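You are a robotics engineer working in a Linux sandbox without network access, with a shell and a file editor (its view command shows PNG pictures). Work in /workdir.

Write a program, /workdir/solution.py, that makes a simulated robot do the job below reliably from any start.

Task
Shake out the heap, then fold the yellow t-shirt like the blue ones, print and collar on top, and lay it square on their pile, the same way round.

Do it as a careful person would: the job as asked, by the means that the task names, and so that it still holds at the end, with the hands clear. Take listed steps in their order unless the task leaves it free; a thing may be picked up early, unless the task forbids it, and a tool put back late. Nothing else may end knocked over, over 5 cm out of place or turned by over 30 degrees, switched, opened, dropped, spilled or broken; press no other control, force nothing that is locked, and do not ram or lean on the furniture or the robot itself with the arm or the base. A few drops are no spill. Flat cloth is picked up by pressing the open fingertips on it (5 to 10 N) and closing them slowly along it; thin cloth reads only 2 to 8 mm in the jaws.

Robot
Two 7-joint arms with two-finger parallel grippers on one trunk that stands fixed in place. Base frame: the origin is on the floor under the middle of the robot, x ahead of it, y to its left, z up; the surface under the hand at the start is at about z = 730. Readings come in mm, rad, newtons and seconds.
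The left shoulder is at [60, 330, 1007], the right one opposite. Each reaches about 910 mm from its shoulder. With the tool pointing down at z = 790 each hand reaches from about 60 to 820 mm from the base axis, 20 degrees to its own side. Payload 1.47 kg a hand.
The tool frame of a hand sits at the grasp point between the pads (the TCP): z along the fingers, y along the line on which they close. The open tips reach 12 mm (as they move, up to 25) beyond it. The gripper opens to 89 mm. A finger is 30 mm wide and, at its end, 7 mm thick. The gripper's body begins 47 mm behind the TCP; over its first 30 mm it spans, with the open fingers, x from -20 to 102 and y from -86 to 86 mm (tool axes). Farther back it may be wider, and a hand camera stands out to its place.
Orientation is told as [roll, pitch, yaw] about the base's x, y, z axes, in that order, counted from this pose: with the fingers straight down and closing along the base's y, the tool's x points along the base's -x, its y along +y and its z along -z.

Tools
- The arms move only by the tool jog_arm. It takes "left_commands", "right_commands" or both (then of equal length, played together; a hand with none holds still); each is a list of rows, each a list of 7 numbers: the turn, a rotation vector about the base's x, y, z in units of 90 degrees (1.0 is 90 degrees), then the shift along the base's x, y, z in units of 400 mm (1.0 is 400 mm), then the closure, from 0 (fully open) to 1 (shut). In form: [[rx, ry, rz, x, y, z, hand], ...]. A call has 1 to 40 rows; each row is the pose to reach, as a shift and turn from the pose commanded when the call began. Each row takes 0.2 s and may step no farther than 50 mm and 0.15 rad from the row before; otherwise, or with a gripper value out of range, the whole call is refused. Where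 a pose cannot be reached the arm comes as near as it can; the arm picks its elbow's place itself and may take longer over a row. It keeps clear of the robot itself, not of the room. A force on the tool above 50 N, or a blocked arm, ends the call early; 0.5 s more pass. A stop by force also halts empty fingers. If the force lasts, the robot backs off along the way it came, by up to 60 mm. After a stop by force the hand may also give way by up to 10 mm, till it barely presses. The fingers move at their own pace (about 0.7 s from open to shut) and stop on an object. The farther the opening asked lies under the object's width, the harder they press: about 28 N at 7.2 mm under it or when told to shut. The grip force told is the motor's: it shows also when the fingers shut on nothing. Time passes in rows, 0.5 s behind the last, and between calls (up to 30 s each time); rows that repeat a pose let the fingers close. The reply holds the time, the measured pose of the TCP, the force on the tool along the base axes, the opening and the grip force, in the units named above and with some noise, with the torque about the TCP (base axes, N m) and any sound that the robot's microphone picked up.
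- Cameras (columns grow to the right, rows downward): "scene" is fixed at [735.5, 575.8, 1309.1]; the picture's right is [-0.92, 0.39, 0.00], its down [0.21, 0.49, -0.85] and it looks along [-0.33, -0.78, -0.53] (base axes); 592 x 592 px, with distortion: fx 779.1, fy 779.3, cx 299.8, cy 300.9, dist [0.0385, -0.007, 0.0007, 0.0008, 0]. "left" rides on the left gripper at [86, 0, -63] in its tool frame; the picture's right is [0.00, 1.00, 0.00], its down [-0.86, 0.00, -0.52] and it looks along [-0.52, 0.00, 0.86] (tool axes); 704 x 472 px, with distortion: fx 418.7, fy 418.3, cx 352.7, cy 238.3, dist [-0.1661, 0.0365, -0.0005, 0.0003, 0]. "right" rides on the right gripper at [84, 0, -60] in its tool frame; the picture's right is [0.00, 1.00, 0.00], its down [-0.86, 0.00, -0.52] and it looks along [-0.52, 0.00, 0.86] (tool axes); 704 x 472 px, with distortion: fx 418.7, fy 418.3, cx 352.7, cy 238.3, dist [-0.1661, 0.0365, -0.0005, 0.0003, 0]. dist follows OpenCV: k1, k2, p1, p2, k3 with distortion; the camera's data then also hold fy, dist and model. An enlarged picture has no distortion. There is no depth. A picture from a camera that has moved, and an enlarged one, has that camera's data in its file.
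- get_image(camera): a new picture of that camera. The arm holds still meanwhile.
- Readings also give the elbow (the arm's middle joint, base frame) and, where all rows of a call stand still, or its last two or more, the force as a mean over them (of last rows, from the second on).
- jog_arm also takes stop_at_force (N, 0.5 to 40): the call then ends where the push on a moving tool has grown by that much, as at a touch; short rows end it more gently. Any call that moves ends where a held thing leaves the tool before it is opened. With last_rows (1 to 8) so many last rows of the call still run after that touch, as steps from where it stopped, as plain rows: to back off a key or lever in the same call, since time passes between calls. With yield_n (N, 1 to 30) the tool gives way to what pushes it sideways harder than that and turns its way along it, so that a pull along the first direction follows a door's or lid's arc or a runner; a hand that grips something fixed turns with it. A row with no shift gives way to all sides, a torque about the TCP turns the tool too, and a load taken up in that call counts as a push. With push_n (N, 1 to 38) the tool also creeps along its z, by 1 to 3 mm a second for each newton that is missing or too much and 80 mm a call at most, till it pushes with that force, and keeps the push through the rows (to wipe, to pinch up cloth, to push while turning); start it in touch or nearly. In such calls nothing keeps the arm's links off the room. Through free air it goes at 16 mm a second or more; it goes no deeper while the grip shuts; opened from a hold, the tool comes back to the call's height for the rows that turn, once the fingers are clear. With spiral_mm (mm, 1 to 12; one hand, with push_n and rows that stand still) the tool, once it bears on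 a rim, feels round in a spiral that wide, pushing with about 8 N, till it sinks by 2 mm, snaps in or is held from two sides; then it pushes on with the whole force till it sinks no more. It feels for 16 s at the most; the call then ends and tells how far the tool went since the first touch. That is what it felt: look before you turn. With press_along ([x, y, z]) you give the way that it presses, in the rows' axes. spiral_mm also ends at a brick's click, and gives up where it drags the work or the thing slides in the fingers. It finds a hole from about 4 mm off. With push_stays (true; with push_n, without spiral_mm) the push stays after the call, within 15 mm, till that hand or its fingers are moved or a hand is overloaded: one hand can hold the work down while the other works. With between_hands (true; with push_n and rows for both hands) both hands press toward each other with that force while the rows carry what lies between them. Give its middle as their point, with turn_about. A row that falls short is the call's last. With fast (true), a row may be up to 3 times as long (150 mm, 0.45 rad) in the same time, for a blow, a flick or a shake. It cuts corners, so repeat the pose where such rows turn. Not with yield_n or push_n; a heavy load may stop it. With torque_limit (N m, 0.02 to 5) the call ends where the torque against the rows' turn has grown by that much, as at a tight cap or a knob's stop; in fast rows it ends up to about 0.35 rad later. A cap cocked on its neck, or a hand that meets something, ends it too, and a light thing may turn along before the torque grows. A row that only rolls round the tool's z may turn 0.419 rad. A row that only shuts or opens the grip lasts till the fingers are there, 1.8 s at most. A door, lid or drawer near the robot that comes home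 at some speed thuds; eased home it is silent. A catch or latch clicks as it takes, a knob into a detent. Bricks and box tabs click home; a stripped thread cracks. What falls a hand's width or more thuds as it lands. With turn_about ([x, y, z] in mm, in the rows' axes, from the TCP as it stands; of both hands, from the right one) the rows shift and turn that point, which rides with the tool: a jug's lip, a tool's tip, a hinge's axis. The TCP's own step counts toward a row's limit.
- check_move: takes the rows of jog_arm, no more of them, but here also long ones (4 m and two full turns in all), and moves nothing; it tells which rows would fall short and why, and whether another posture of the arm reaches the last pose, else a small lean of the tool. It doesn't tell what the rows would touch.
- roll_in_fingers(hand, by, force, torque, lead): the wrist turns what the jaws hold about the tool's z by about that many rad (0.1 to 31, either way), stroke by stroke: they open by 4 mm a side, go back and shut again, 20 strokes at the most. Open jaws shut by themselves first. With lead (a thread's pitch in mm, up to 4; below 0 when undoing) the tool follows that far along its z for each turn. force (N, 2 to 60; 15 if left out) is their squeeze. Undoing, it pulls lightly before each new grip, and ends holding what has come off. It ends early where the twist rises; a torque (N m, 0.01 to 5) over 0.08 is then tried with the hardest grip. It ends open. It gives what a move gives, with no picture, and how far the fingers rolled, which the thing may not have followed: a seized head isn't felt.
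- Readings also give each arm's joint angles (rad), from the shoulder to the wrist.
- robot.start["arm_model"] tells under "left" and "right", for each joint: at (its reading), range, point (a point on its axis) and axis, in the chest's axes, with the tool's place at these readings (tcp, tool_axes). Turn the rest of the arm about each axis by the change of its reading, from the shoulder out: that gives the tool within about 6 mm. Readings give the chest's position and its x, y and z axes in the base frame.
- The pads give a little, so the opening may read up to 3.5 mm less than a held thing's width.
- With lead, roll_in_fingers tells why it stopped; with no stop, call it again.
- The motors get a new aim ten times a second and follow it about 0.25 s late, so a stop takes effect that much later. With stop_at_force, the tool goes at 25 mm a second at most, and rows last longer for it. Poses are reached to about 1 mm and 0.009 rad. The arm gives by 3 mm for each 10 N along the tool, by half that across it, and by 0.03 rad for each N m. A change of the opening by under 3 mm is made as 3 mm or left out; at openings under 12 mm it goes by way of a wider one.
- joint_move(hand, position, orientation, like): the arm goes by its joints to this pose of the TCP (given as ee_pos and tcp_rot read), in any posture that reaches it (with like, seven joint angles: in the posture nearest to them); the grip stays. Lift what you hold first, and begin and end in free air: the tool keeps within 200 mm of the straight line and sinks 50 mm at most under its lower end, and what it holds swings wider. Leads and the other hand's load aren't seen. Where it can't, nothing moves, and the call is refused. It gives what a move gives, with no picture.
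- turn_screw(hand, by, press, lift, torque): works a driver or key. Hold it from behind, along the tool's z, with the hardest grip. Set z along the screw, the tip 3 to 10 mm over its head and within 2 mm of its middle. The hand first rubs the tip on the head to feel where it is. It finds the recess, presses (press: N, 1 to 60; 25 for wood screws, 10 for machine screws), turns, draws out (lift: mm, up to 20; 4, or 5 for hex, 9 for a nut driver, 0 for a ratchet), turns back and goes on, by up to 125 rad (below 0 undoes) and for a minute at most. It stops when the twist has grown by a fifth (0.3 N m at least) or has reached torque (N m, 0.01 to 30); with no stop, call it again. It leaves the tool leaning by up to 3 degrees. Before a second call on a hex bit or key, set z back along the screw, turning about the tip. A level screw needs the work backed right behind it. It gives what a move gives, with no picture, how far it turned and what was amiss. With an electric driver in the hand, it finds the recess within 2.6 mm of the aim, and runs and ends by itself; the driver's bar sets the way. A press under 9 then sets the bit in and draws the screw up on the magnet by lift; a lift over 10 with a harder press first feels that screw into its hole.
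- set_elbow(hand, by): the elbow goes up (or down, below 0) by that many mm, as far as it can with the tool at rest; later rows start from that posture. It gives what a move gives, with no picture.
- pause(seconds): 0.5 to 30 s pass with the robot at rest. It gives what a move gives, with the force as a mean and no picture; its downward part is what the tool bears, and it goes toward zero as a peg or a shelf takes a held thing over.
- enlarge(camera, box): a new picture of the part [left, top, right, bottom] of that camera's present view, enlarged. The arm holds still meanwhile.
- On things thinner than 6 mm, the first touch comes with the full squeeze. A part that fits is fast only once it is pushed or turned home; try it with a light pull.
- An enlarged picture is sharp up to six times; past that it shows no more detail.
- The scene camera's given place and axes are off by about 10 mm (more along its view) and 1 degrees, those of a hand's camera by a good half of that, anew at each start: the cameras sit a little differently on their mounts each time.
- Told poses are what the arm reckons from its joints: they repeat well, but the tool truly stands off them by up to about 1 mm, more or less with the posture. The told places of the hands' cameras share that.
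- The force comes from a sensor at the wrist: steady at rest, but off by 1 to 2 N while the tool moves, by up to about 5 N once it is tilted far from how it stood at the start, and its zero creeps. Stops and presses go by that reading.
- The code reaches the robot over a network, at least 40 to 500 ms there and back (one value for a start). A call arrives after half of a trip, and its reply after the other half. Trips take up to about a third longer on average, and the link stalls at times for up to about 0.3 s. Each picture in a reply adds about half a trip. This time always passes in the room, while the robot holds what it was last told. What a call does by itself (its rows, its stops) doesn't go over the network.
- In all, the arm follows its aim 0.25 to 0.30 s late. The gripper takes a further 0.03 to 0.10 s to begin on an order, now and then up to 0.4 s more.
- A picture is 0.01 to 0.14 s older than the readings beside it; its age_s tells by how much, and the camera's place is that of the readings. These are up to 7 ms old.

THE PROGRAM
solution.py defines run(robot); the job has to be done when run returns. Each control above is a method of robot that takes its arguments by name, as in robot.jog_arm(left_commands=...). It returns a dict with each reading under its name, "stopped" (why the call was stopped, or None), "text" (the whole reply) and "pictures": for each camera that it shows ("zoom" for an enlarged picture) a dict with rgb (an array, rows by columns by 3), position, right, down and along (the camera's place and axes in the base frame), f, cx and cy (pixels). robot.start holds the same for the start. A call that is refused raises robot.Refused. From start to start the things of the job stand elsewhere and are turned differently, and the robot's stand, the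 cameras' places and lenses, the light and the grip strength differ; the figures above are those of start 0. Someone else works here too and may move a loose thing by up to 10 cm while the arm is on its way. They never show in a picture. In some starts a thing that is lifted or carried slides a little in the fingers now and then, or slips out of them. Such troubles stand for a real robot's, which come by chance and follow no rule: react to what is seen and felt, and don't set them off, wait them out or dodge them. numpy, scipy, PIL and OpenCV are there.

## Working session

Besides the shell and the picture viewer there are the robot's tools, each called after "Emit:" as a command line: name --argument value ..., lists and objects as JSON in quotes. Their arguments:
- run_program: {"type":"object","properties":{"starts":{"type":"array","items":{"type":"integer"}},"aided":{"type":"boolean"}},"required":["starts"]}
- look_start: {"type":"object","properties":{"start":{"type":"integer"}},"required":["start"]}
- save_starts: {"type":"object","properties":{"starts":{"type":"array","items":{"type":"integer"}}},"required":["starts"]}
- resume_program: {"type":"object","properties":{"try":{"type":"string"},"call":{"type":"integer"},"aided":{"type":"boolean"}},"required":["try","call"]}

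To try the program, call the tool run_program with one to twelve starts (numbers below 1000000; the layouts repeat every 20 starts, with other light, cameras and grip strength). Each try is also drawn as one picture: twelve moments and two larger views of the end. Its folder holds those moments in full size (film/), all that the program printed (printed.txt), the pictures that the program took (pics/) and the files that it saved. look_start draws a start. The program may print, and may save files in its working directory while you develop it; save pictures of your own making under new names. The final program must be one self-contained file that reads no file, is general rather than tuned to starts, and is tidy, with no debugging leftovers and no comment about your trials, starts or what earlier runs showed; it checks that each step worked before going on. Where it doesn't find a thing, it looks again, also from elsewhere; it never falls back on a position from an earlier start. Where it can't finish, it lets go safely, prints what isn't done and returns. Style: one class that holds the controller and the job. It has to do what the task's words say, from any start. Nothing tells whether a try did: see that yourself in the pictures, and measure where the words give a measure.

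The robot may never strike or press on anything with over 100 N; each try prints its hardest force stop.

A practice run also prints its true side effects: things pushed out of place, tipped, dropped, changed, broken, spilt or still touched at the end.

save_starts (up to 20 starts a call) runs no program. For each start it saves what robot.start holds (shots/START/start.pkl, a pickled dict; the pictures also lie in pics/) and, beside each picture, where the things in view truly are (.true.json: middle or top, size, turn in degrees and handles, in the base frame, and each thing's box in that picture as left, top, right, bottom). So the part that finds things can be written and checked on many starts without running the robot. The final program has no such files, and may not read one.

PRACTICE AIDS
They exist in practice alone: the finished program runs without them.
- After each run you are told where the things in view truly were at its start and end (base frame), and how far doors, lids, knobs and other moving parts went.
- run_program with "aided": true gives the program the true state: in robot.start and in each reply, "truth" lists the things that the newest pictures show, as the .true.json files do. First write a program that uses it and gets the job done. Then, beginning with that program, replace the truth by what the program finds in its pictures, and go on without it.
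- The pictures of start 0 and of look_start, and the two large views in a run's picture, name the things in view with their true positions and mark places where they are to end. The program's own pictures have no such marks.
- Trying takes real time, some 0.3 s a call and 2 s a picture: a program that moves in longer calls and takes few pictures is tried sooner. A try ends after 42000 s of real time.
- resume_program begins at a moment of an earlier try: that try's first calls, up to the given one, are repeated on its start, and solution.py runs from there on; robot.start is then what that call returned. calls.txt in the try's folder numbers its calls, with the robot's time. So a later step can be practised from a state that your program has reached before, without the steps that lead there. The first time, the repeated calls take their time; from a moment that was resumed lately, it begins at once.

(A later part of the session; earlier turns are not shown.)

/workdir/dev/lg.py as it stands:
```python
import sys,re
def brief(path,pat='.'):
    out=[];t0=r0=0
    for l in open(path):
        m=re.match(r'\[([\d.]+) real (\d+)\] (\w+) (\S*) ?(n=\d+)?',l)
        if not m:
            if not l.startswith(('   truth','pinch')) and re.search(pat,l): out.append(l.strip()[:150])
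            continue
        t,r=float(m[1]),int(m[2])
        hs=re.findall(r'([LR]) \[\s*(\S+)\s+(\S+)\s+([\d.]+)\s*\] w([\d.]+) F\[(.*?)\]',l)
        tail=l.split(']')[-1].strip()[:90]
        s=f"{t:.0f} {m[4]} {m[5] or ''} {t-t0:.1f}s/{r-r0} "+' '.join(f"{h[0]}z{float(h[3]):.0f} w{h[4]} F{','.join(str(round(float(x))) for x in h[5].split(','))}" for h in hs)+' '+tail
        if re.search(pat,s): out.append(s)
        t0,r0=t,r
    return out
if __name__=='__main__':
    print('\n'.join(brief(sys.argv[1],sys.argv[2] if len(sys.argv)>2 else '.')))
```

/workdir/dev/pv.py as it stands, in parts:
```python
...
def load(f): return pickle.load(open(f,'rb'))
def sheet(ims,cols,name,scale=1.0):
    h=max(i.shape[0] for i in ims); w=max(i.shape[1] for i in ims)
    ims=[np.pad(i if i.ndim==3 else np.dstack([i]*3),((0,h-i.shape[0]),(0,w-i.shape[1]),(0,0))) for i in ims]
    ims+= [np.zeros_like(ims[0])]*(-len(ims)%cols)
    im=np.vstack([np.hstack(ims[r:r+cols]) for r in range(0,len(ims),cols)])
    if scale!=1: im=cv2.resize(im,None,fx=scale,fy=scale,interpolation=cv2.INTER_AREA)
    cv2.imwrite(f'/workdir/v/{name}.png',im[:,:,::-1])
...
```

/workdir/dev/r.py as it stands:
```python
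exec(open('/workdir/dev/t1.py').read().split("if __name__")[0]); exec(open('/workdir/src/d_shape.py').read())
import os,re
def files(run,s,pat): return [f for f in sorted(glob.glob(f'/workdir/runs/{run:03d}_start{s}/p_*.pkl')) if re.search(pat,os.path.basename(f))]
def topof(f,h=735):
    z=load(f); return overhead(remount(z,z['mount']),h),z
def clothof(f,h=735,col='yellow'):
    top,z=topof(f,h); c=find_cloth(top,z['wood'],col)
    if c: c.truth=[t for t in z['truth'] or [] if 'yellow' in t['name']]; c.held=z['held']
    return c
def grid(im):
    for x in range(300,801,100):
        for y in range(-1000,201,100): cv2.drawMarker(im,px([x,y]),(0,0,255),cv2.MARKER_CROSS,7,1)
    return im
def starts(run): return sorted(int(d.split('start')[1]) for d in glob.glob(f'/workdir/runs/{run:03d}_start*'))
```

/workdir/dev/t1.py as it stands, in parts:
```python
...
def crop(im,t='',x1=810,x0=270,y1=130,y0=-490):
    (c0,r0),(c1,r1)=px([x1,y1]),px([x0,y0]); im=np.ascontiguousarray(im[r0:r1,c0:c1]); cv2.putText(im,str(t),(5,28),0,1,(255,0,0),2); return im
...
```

```bash
cd /workdir/dev; python3 lg.py ../runs/015_start13/log.txt | cut -c1-150 | grep -v "^pic" | head -130
```

```text
VARIANT 13 ((45, 255), (150, 135, 10), 4, 52)
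5 unwind n=0 4.9s/14 Lz1074 w88.9 F0,0,0 
9 unwind n=0 3.9s/11 Rz1124 w88.9 F0,0,0 
11 get_ready n=5 1.8s/6 Rz1053 w88.9 F1,-2,0 
14 get_ready n=7 2.9s/10 Rz1135 w88.9 F0,0,1 
17 get_ready n=7 3.1s/9 Rz1304 w88.9 F1,-2,0 
19 get_ready n=6 2.1s/8 Rz1133 w88.9 F0,-2,-1 
24 retire n=8 4.8s/17 Lz1074 w88.9 F0,0,0 Rz1254 w88.9 F1,-2,0 
26 retire n=6 2.4s/10 Lz1074 w88.9 F0,0,0 Rz1104 w88.9 F1,-2,0 
28 retire n=6 2.3s/9 Lz1074 w88.9 F0,0,0 Rz1104 w88.9 F1,-2,0 
31 retire n=6 2.5s/11 Lz1075 w88.9 F0,0,0 Rz1254 w88.9 F1,-2,0 
33 retire n=6 2.4s/10 Lz1074 w88.9 F0,0,0 Rz1104 w88.9 F1,-2,0 
36 retire n=9 3.1s/12 Lz1074 w88.9 F0,0,0 Rz1354 w88.9 F1,-2,0 
SPREAD False [571.0, -48.0, 730.0, 59.0, 0.0, 0.0] [452.0, -226.0, 730.0, 50.0, 0.0, 0.0]
40 pinch n=7 3.5s/58 Lz798 w42.5 F0,0,0 Rz800 w42.5 F0,0,0 
44 pinch n=7 4.4s/436 Lz762 w5.9 F0,0,0 Rz762 w4.8 F0,0,0 
46 hang_up n=6 1.9s/199 Lz1241 w5.9 F1,0,-1 Rz1242 w4.4 F1,-1,-1 
49 shake n=11 2.6s/245 Lz1243 w5.9 F0,-3,0 Rz1241 w4.4 F1,2,0 stopped in row 6 (right hand): the force on the tool changed by as much as was asked; th
54 fling n=20 5.1s/523 Lz764 w5.5 F0,0,0 Rz765 w4.4 F0,0,1 
55 let_go n=3 1.2s/95 Lz844 w32.3 F0,0,0 Rz843 w32.3 F0,0,0 
MOVE shaken
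58 retire n=10 2.9s/11 Lz1074 w88.9 F0,0,0 Rz1355 w88.4 F1,-2,0 
SPREAD True [599.0, -18.0, 730.0, -112.0, -0.0, -0.0] [703.0, -258.0, 730.0, -23.0, 0.0, -0.0]
62 pinch n=12 4.4s/18 Lz798 w31.9 F0,0,0 Rz798 w31.7 F0,0,0 
71 pinch n=7 8.8s/629 Lz763 w3.3 F0,0,0 Rz762 w2.0 F0,0,0 
73 hang_up n=7 2.0s/133 Lz1240 w3.3 F1,0,-1 Rz1240 w2.0 F2,-2,-1 
74 lay_by_hem n=2 1.0s/67 Lz1244 w3.3 F0,0,0 Rz1243 w2.0 F1,-1,0 
78 fling n=17 4.4s/285 Lz765 w3.3 F0,0,1 Rz765 w2.0 F0,0,0 
80 let_go n=3 1.2s/70 Lz843 w31.9 F0,0,0 Rz844 w31.9 F0,0,0 
MOVE laid
84 retire n=16 3.9s/34 Lz1074 w88.9 F0,0,0 Rz1354 w88.9 F1,-2,0 
SMOOTH namespace(frame=array([ 749. , -123.4,  176. ]), length=np.float64(401.5101558168838))
86 smooth_hem n=7 2.7s/12 Lz793 w69.5 F0,0,0 Rz793 w69.5 F-1,1,0 
89 smooth_hem n=12 3.1s/145 Lz842 w69.5 F0,0,0 Rz843 w69.5 F-1,0,0 
92 retire n=9 2.4s/20 Lz1074 w88.9 F0,0,0 Rz1354 w88.9 F1,-2,0 
SIDE -1 [ 720.2 -128.8  174.6] [ 59. -83.] [411. -89.]
94 pinch n=7 2.8s/14 Lz801 w31.7 F0,0,0 Rz802 w32.3 F0,-1,0 
106 pinch n=7 11.8s/674 Lz764 w4.0 F0,0,0 Rz764 w4.4 F0,-1,0 
109 fold_side n=5 2.5s/164 Lz907 w4.0 F0,0,0 Rz907 w4.4 F0,0,0 
112 fold_side n=8 3.1s/228 Lz767 w4.4 F0,0,1 Rz766 w4.4 F0,0,0 
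113 let_go n=3 1.5s/93 Lz847 w27.9 F0,0,0 Rz846 w28.4 F0,0,0 
116 retire n=9 2.6s/10 Lz1074 w88.9 F0,0,0 Rz1355 w88.9 F1,-2,0 
SIDE 1 [ 720.2 -128.8  174.6] [43. 75.] [405.  80.]
119 pinch n=7 3.4s/14 Lz801 w31.7 F0,0,0 Rz802 w31.9 F0,0,0 
128 pinch n=7 8.1s/558 Lz765 w2.4 F0,0,0 Rz764 w3.3 F0,-1,0 
129 fold_side n=5 1.8s/144 Lz906 w2.4 F0,0,0 Rz907 w3.3 F0,0,1 
132 fold_side n=8 2.6s/202 Lz768 w2.4 F1,0,1 Rz767 w3.3 F0,0,0 
133 let_go n=3 1.5s/108 Lz847 w27.5 F0,0,0 Rz846 w27.9 F0,-1,0 
137 retire n=10 3.3s/11 Lz1074 w88.4 F0,0,0 Rz1354 w88.9 F1,-2,0 
STRIP {'frame': [494.28, -107.26, -5.8], 'size': [417.32, 179.71], 'fill': 1.01, 'sticking_out': 11.68}
140 retire n=8 2.8s/8 Lz1074 w88.4 F0,0,0 Rz1254 w88.9 F1,-2,0 
142 retire n=6 2.4s/6 Lz1074 w88.4 F0,0,0 Rz1104 w88.9 F1,-2,0 
145 slide_board n=8 2.7s/6 Rz830 w69.5 F0,0,-1 
148 slide_board n=4 3.5s/7 Rz760 w69.5 F0,0,1 
155 slide_board n=33 7.3s/19 Rz846 w69.5 F0,0,0 
158 retire n=9 2.4s/5 Lz1074 w88.4 F0,0,0 Rz1254 w88.9 F1,-2,0 
160 retire n=6 2.4s/7 Lz1074 w88.4 F0,0,0 Rz1104 w88.9 F1,-2,0 
PILE [ 521.3 -719.3   14.2] {'frame': [448.52, -342.95, 1.0], 'size': [215.52, 176.1], 'fill': 0.99, 'sticking_out': 7.67, 'emblem': [-33.31, 34.8]} 7
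163 retire n=7 2.6s/6 Lz1074 w88.4 F0,0,0 Rz1354 w88.9 F1,-2,0 
GRIP [ 486.2 -106.7   -5.8] 180.41374049304903
166 pinch n=8 3.5s/8 Lz801 w51.7 F0,0,0 Rz801 w51.7 F0,0,0 
174 pinch n=7 7.8s/298 Lz764 w6.8 F0,0,0 Rz764 w6.4 F0,0,0 
177 lay_on_pile n=9 2.6s/116 Lz1049 w6.8 F0,0,0 Rz1050 w5.9 F0,-1,-1 
179 lay_on_pile n=9 2.6s/129 Lz1048 w6.4 F1,0,0 Rz1046 w5.9 F1,-2,-1 
183 lay_on_pile n=13 3.4s/206 Lz820 w6.4 F1,0,3 Rz821 w5.3 F2,0,2 
185 let_go n=3 2.0s/101 Lz898 w29.7 F0,0,0 Rz898 w30.4 F0,0,-1 
188 retire n=12 3.8s/14 Lz1074 w88.9 F0,0,0 Rz1203 w88.9 F1,-2,0 
PLACED {'frame': [437.82, -339.76, 2.07], 'size': [226.58, 206.59], 'fill': 0.99, 'sticking_out': 13.42, 'emblem': [-23.01, 28.15], 'neat': 1.0, 'squa
191 retire n=6 2.7s/11 Lz1074 w88.9 F0,0,0 Rz1124 w88.9 F0,0,0 
193 pat n=4 2.2s/6 Lz1024 w88.9 F0,0,0 Rz1024 w88.9 F0,0,0 
195 pat n=5 1.6s/5 Lz862 w45.1 F-1,-1,3 Rz855 w44.9 F0,-1,-1 
198 pat n=3 2.5s/86 Lz821 w45.1 F0,0,2 Rz821 w44.4 F0,-1,1 stopped in row 3 (left hand): the force on the tool changed by as much as was asked; the c
199 pat n=2 1.8s/52 Lz890 w45.1 F0,0,0 Rz892 w44.9 F0,-1,0 
201 pat n=3 2.1s/14 Lz856 w45.1 F0,0,0 Rz854 w44.9 F0,-1,0 
204 pat n=3 2.5s/94 Lz823 w45.1 F0,0,2 Rz821 w44.9 F0,0,3 stopped in row 3 (right hand): the force on the tool changed by as much as was asked; the 
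206 pat n=2 1.8s/49 Lz890 w45.1 F0,0,0 Rz890 w44.9 F0,-1,0 
209 retire n=12 3.3s/10 Lz1074 w88.9 F0,0,0 Rz1204 w88.9 F1,-2,0 
PATTED {'frame': [437.63, -339.54, 2.05], 'size': [224.46, 207.88], 'fill': 0.99, 'sticking_out': 12.7, 'emblem': [-22.71, 28.15], 'neat': 1.0, 'squar
212 slide_board n=9 3.5s/17 Rz831 w70.0 F0,0,0 
216 slide_board n=4 3.7s/13 Rz754 w70.0 F0,0,0 
224 slide_board n=33 8.0s/241 Rz845 w70.0 F0,0,0 
228 retire n=10 3.4s/9 Lz1074 w88.9 F0,0,0 Rz1254 w88.9 F1,-2,0 
231 unwind n=0 3.3s/9 Rz1124 w88.9 F0,0,0 
233 retire n=7 2.2s/5 Lz1074 w88.9 F0,0,0 Rz1254 w88.9 F1,-2,0 
236 retire n=7 2.6s/9 Lz1074 w88.9 F0,0,0 Rz1124 w88.9 F0,0,0 
```

```bash
cd /workdir/dev; for s in 23 12 16; do python3 lg.py ../runs/015_start$s/log.txt | grep -B5 -A4 TROUBLE | cut -c1-200; echo; done; grep -h "left the tool\|stopped in" ../runs/01[1-5]_start*/log.txt | grep -v "changed by as much" | sed 's/.*jog //' | sed 's/\[[^]]*\]//g' | cut -c1-220 | head -20
```

```text
113 retire n=9 2.5s/31 Lz1074 w88.7 F0,0,0 Rz1355 w88.3 F0,0,0 
pic 24 zoom lay_flat call 61 open 0.67
SPREAD True [654.0, -86.0, 738.0, 35.0, 24.0, 17.0] [657.0, -383.0, 730.0, -47.0, 0.0, -0.0]
116 pinch n=7 3.2s/12 Lz804 w31.6 F-1,0,0 Rz799 w31.6 F0,0,0 
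120 pinch n=7 3.3s/163 Lz765 w2.8 F-1,0,0 Rz761 w0.0 F0,0,0 
TROUBLE the cloth slipped from the fingers
121 put_down n=2 1.1s/51 Lz766 w2.8 F-1,0,0 
123 put_down n=3 1.8s/53 Lz815 w45.6 F0,0,0 Rz810 w45.0 F0,0,0 
125 retire n=9 2.6s/10 Lz1073 w88.7 F0,0,0 Rz1354 w88.7 F0,0,0 
pic 26 zoom lay_flat call 68 open 0.66

155 retire n=8 2.5s/7 Lz1074 w88.5 F0,-1,0 Rz1354 w88.8 F0,0,0 
pic 24 zoom lay_flat call 67 open 0.59
SPREAD True [653.0, -23.0, 733.0, -112.0, -5.0, -11.0] [396.0, 16.0, 730.0, -56.0, 0.0, -0.0]
161 pinch n=12 5.2s/19 Lz800 w31.6 F1,0,0 Rz800 w31.9 F0,0,0 
169 pinch n=7 8.4s/262 Lz766 w6.4 F0,0,0 Rz762 w0.0 F0,0,0 
TROUBLE the cloth slipped from the fingers
170 put_down n=2 1.2s/34 Lz766 w6.4 F0,0,0 
172 put_down n=3 1.9s/37 Lz816 w44.5 F0,0,0 Rz812 w45.1 F0,0,0 
177 retire n=14 4.5s/14 Lz1074 w88.8 F0,0,0 Rz1354 w88.8 F0,0,0 
pic 26 zoom lay_flat call 74 open 0.59

SPREAD False [470.0, -97.0, 730.0, -106.0, -0.0, -0.0] [548.0, -274.0, 730.0, -50.0, 0.0, -0.0]
37 pinch n=12 3.6s/36 Lz799 w41.6 F0,0,0 Rz799 w42.1 F0,0,0 
45 pinch n=7 7.7s/873 Lz763 w6.5 F1,0,3 Rz762 w5.7 F0,0,1 
47 hang_up n=6 2.2s/223 Lz1240 w6.5 F0,0,0 Rz1242 w5.2 F0,0,-3 
50 shake n=11 2.7s/230 Lz1241 w6.5 F0,0,0 Rz1242 w0.0 F0,0,-2 stopped in row 6 (right hand): the held thing left the tool; the commanded pose is now the
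TROUBLE the cloth slipped from the fingers
52 put_down n=7 2.0s/194 Lz777 w6.5 F0,3,18 
55 put_down n=3 3.2s/389 Lz817 w45.2 F0,0,0 Rz1292 w44.7 F0,0,-2 
59 retire n=15 3.7s/90 Lz1074 w88.9 F0,0,0 Rz1354 w88.4 F0,0,-3 
pic 17 zoom lay_flat call 37 open 0.18

let_go n=3 L  w16.4 F q R  w32.8 F q stops so far: 1, the hardest at 62 N stopped in row 2 (left hand): the force on the tool passed its limit at 62 N (the readings are from after the stop) (hand on the other arm); the c
let_go n=3 L  w24.3 F q R  w32.5 F q stops so far: 1, the hardest at 61 N stopped in row 2 (left hand): the force on the tool passed its limit at 61 N (the readings are from after the stop) (hand on the other arm); the c
shake n=11 L  w6.5 F q R  w0.0 F q stopped in row 6 (right hand): the held thing left the tool; the commanded pose is now the measured one
```

```bash
cd /workdir/dev; cat > t19.py <<'E'
exec(open('/workdir/dev/r.py').read())
ims=[]
for s,k in [(3,2),(3,3),(23,2),(23,3),(7,9),(7,10),(4,2),(4,3),(1,3),(1,4),(13,2),(13,3),(4,10),(4,11),(0,7),(0,8)]:
    f=files(15,s,'zoom_lay_flat')[k]; top,z=topof(f)
    ims.append(cv2.resize(crop(top,f'{s}#{k}',470,250,100,-300),None,fx=1.5,fy=1.5,interpolation=cv2.INTER_CUBIC))
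sheet(ims,4,'a',1)
f=files(15,13,'right_lay_flat')[2]; top,z=topof(f,730); cv2.imwrite('/workdir/v/b.png',grid(top)[...,::-1])
E
python3 t19.py
```

```text
(no output)
```

View /workdir/v/a.png

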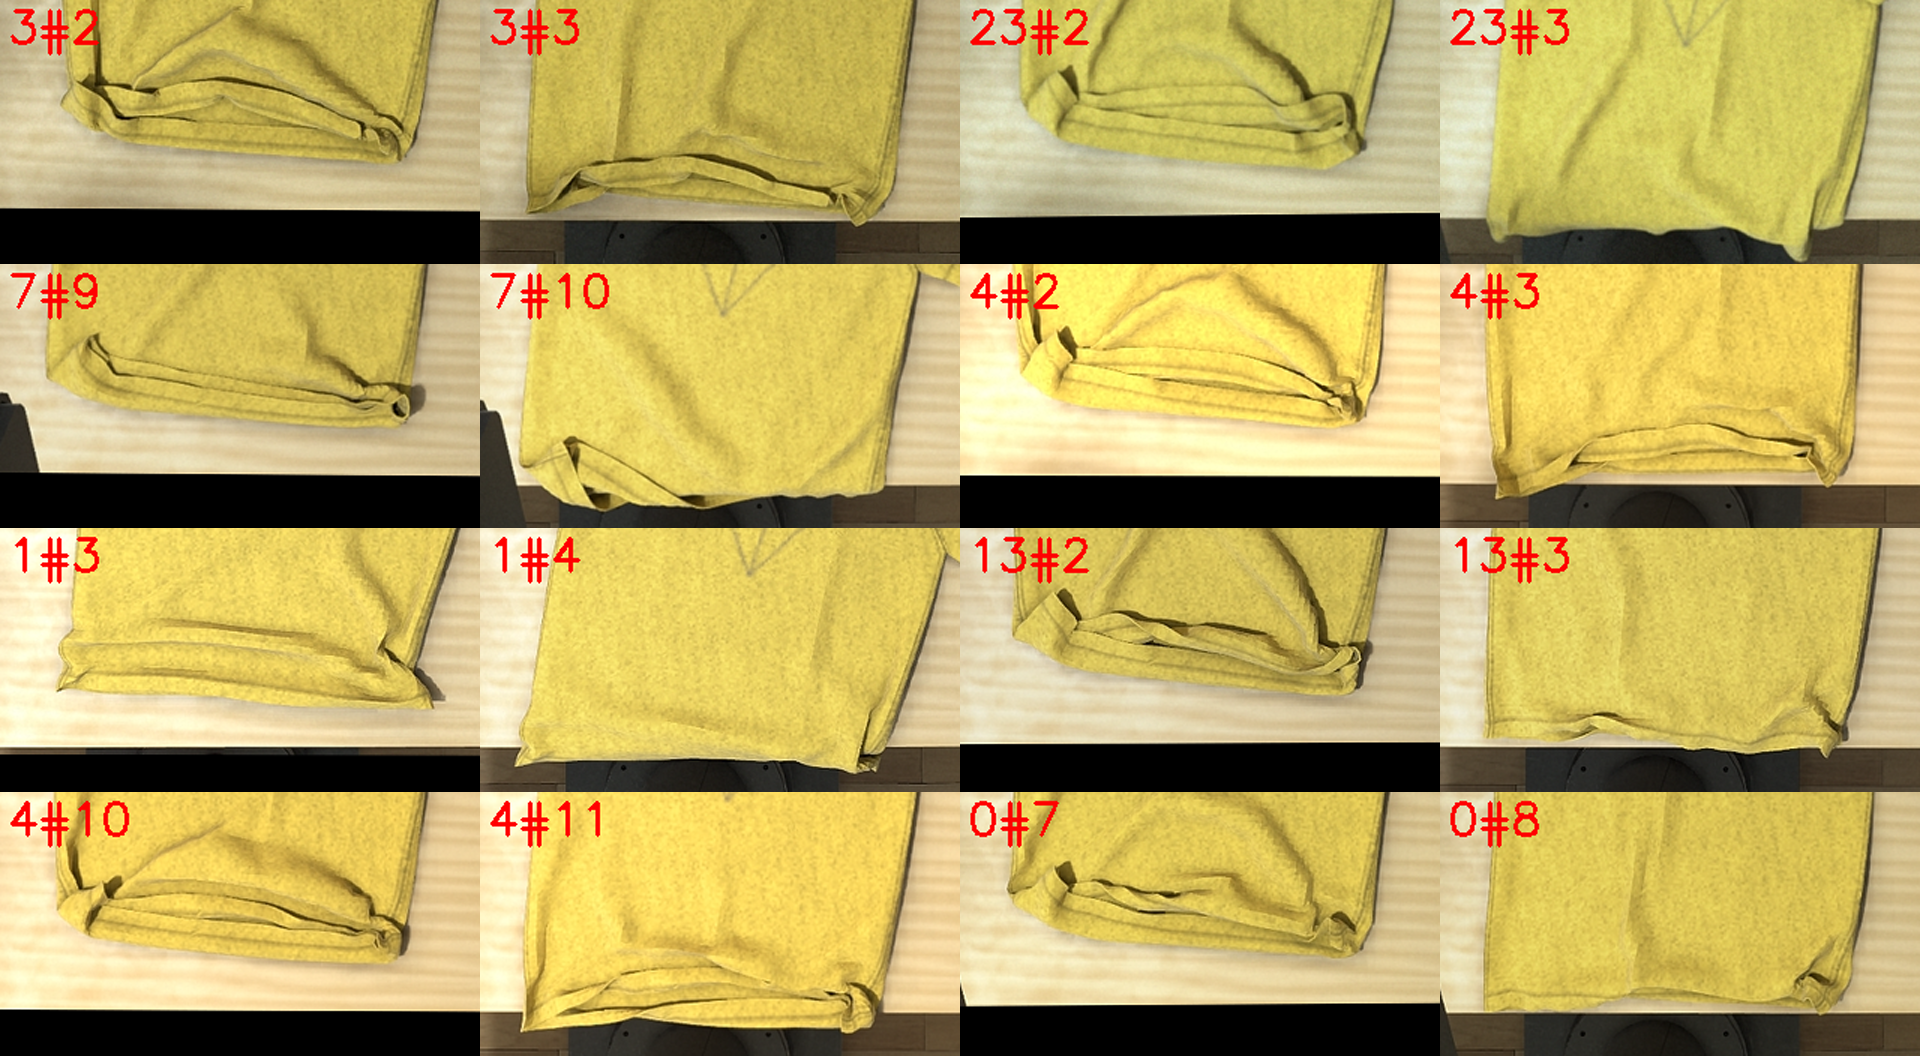

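View /workdir/v/b.png

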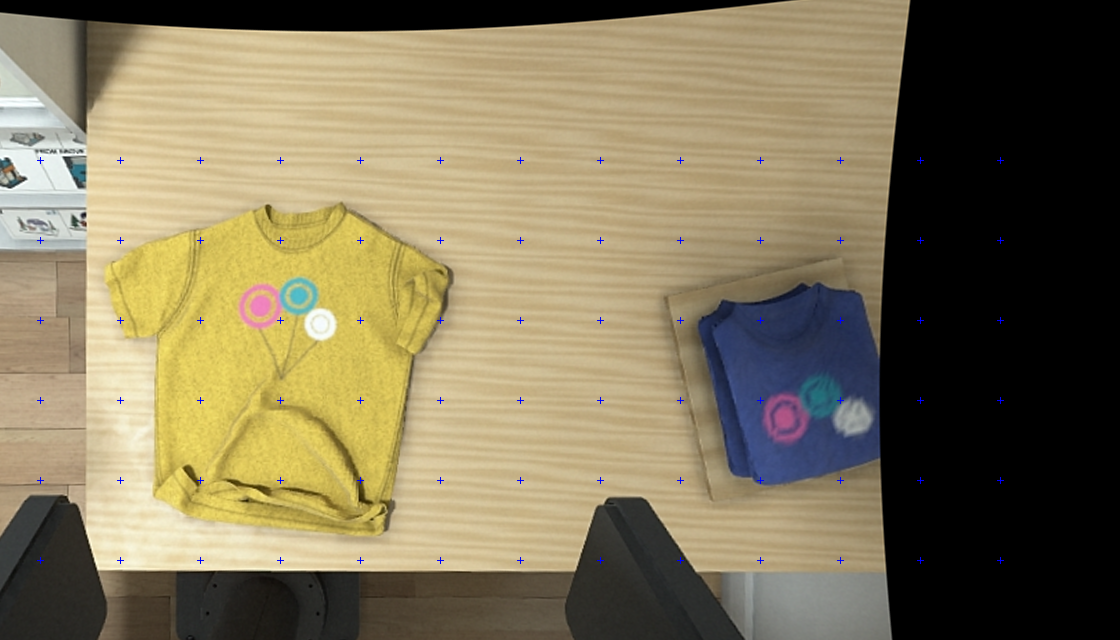

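```bash
cd /workdir; cp src/e_job.py dev/e_job_015.py; cp src/d_shape.py dev/d_shape_015.py; ls shots | tr '\n' ' '; python3 - <<'E'
import json,glob,numpy as np
for s in range(20):
    f=glob.glob(f'/workdir/shots/{s}/**/*scene*.true.json',recursive=True)[0]; t=json.load(open(f))
    t=t if isinstance(t,list) else t.get('things',t)
    y=[x for x in t if 'yellow' in x['name']][0]; c=np.array(y['own_corners'])
    b=[x for x in t if 'blue' in x['name']]
    print(s,y['lies_open'],np.linalg.norm(c[0]-c[1]).round(),np.linalg.norm(c[2]-c[3]).round(),'turn',np.degrees(np.arctan2(*(c[3]-c[2])[1::-1])).round(), b and (b[0]['centre'],b[0]['yaw']))
E
ls runs | sed 's/_start/ /' | awk '$1>=11{a[$1]=a[$1]" "$2} END{for(k in a)print k,a[k]}' | sort; grep -l KEYS dev/*.py; head -c 1500 dev/mock.py
```

```text
0 1 10 11 12 13 14 15 16 17 18 19 2 22 23 27 29 3 37 4 42 43 49 5 57 6 7 8 9 0 0.21 91.0 183.0 turn 57.0 []
1 0.25 59.0 181.0 turn 37.0 []
2 0.2 91.0 183.0 turn 112.0 []
3 0.24 59.0 182.0 turn 119.0 []
4 0.24 58.0 182.0 turn 92.0 []
5 0.24 58.0 182.0 turn 153.0 []
6 0.24 58.0 181.0 turn 75.0 []
7 0.24 58.0 182.0 turn 120.0 []
8 0.2 92.0 183.0 turn 158.0 []
9 0.24 59.0 181.0 turn -131.0 []
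10 0.24 59.0 181.0 turn 8.0 []
11 0.24 59.0 182.0 turn 156.0 []
12 0.2 92.0 183.0 turn -98.0 []
13 0.25 59.0 182.0 turn 58.0 []
14 0.24 59.0 181.0 turn -72.0 []
15 0.2 91.0 183.0 turn 175.0 []
16 0.21 91.0 184.0 turn -111.0 []
17 0.2 92.0 182.0 turn 1.0 []
18 0.24 59.0 181.0 turn 129.0 []
19 0.24 58.0 181.0 turn 32.0 []
011  0 1 10 2 23 3 4 5 6 7 8 9
013  0 1 17 2 22 23 29 3 37 5 8 9
014  1 23 27 29 3 37 43 49 5 7 8 9
015  0 1 12 13 16 23 27 3 4 5 6 7
dev/keys.py
import sys; sys.path.insert(0,'/workdir/dev')
import numpy as np, pickle, glob, os
from scipy.spatial.transform import Rotation as Rot
from kin import Arm, R0
class Refused(Exception): pass
def segdist(a,b,c,d):
    t=np.linspace(0,1,12)[:,None]
    return np.linalg.norm((a+t*(b-a))[:,None]-(c+t*(d-c))[None],axis=2).min()
class Mock:
    Refused=Refused
    def __init__(s,start,pics,truth=None):
        s.start=pickle.load(open(f'/workdir/shots/{start}/start.pkl','rb'))
        s.A={h:Arm(s.start['arm_model'][h]) for h in ('left','right')}
        s.q={h:s.A[h].at.copy() for h in s.A}; s.g={h:0. for h in s.A}
        s.cmd={h:s.A[h].fk(s.q[h]) for h in s.A}
        s.t=0; s.pics=pics; s.n=0; s.truth=truth; s.calls=0; s.last=None
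    def say(s,t):
        s.said=getattr(s,'said',[])
        if s.calls not in s.said and len(s.said)<8: s.said.append(s.calls); print(t[:120])
    def reply(s,text='',stopped=None,**kw):
        s.calls+=1; s.t+=0.3
        r={'time_s':s.t,'text':text,'stopped':stopped,'pictures':{},'truth':s.truth}
        for h in s.A:
            p,R=s.A[h].fk(s.q[h])
            r.update({h+'_ee_pos':p.tolist(),h+'_tcp_rot':Rot.from_matrix(R@R0).as_euler('xyz').tolist(),h+'_force':[0,0,0],h+'_gripper_width':max(5,89*(1-s.g[h])),h+'_finger_force':28*(s.g[h]>.99),h+'_joint angles':s.q[h].tolist()})
        r.update(kw); return r
    def solve(s,h,p,R):
        A=s.A[h]; q=s.q[h].copy()
        for it in range(25):
            a,B,pts,axs=A.fk(q,True)
            e
```

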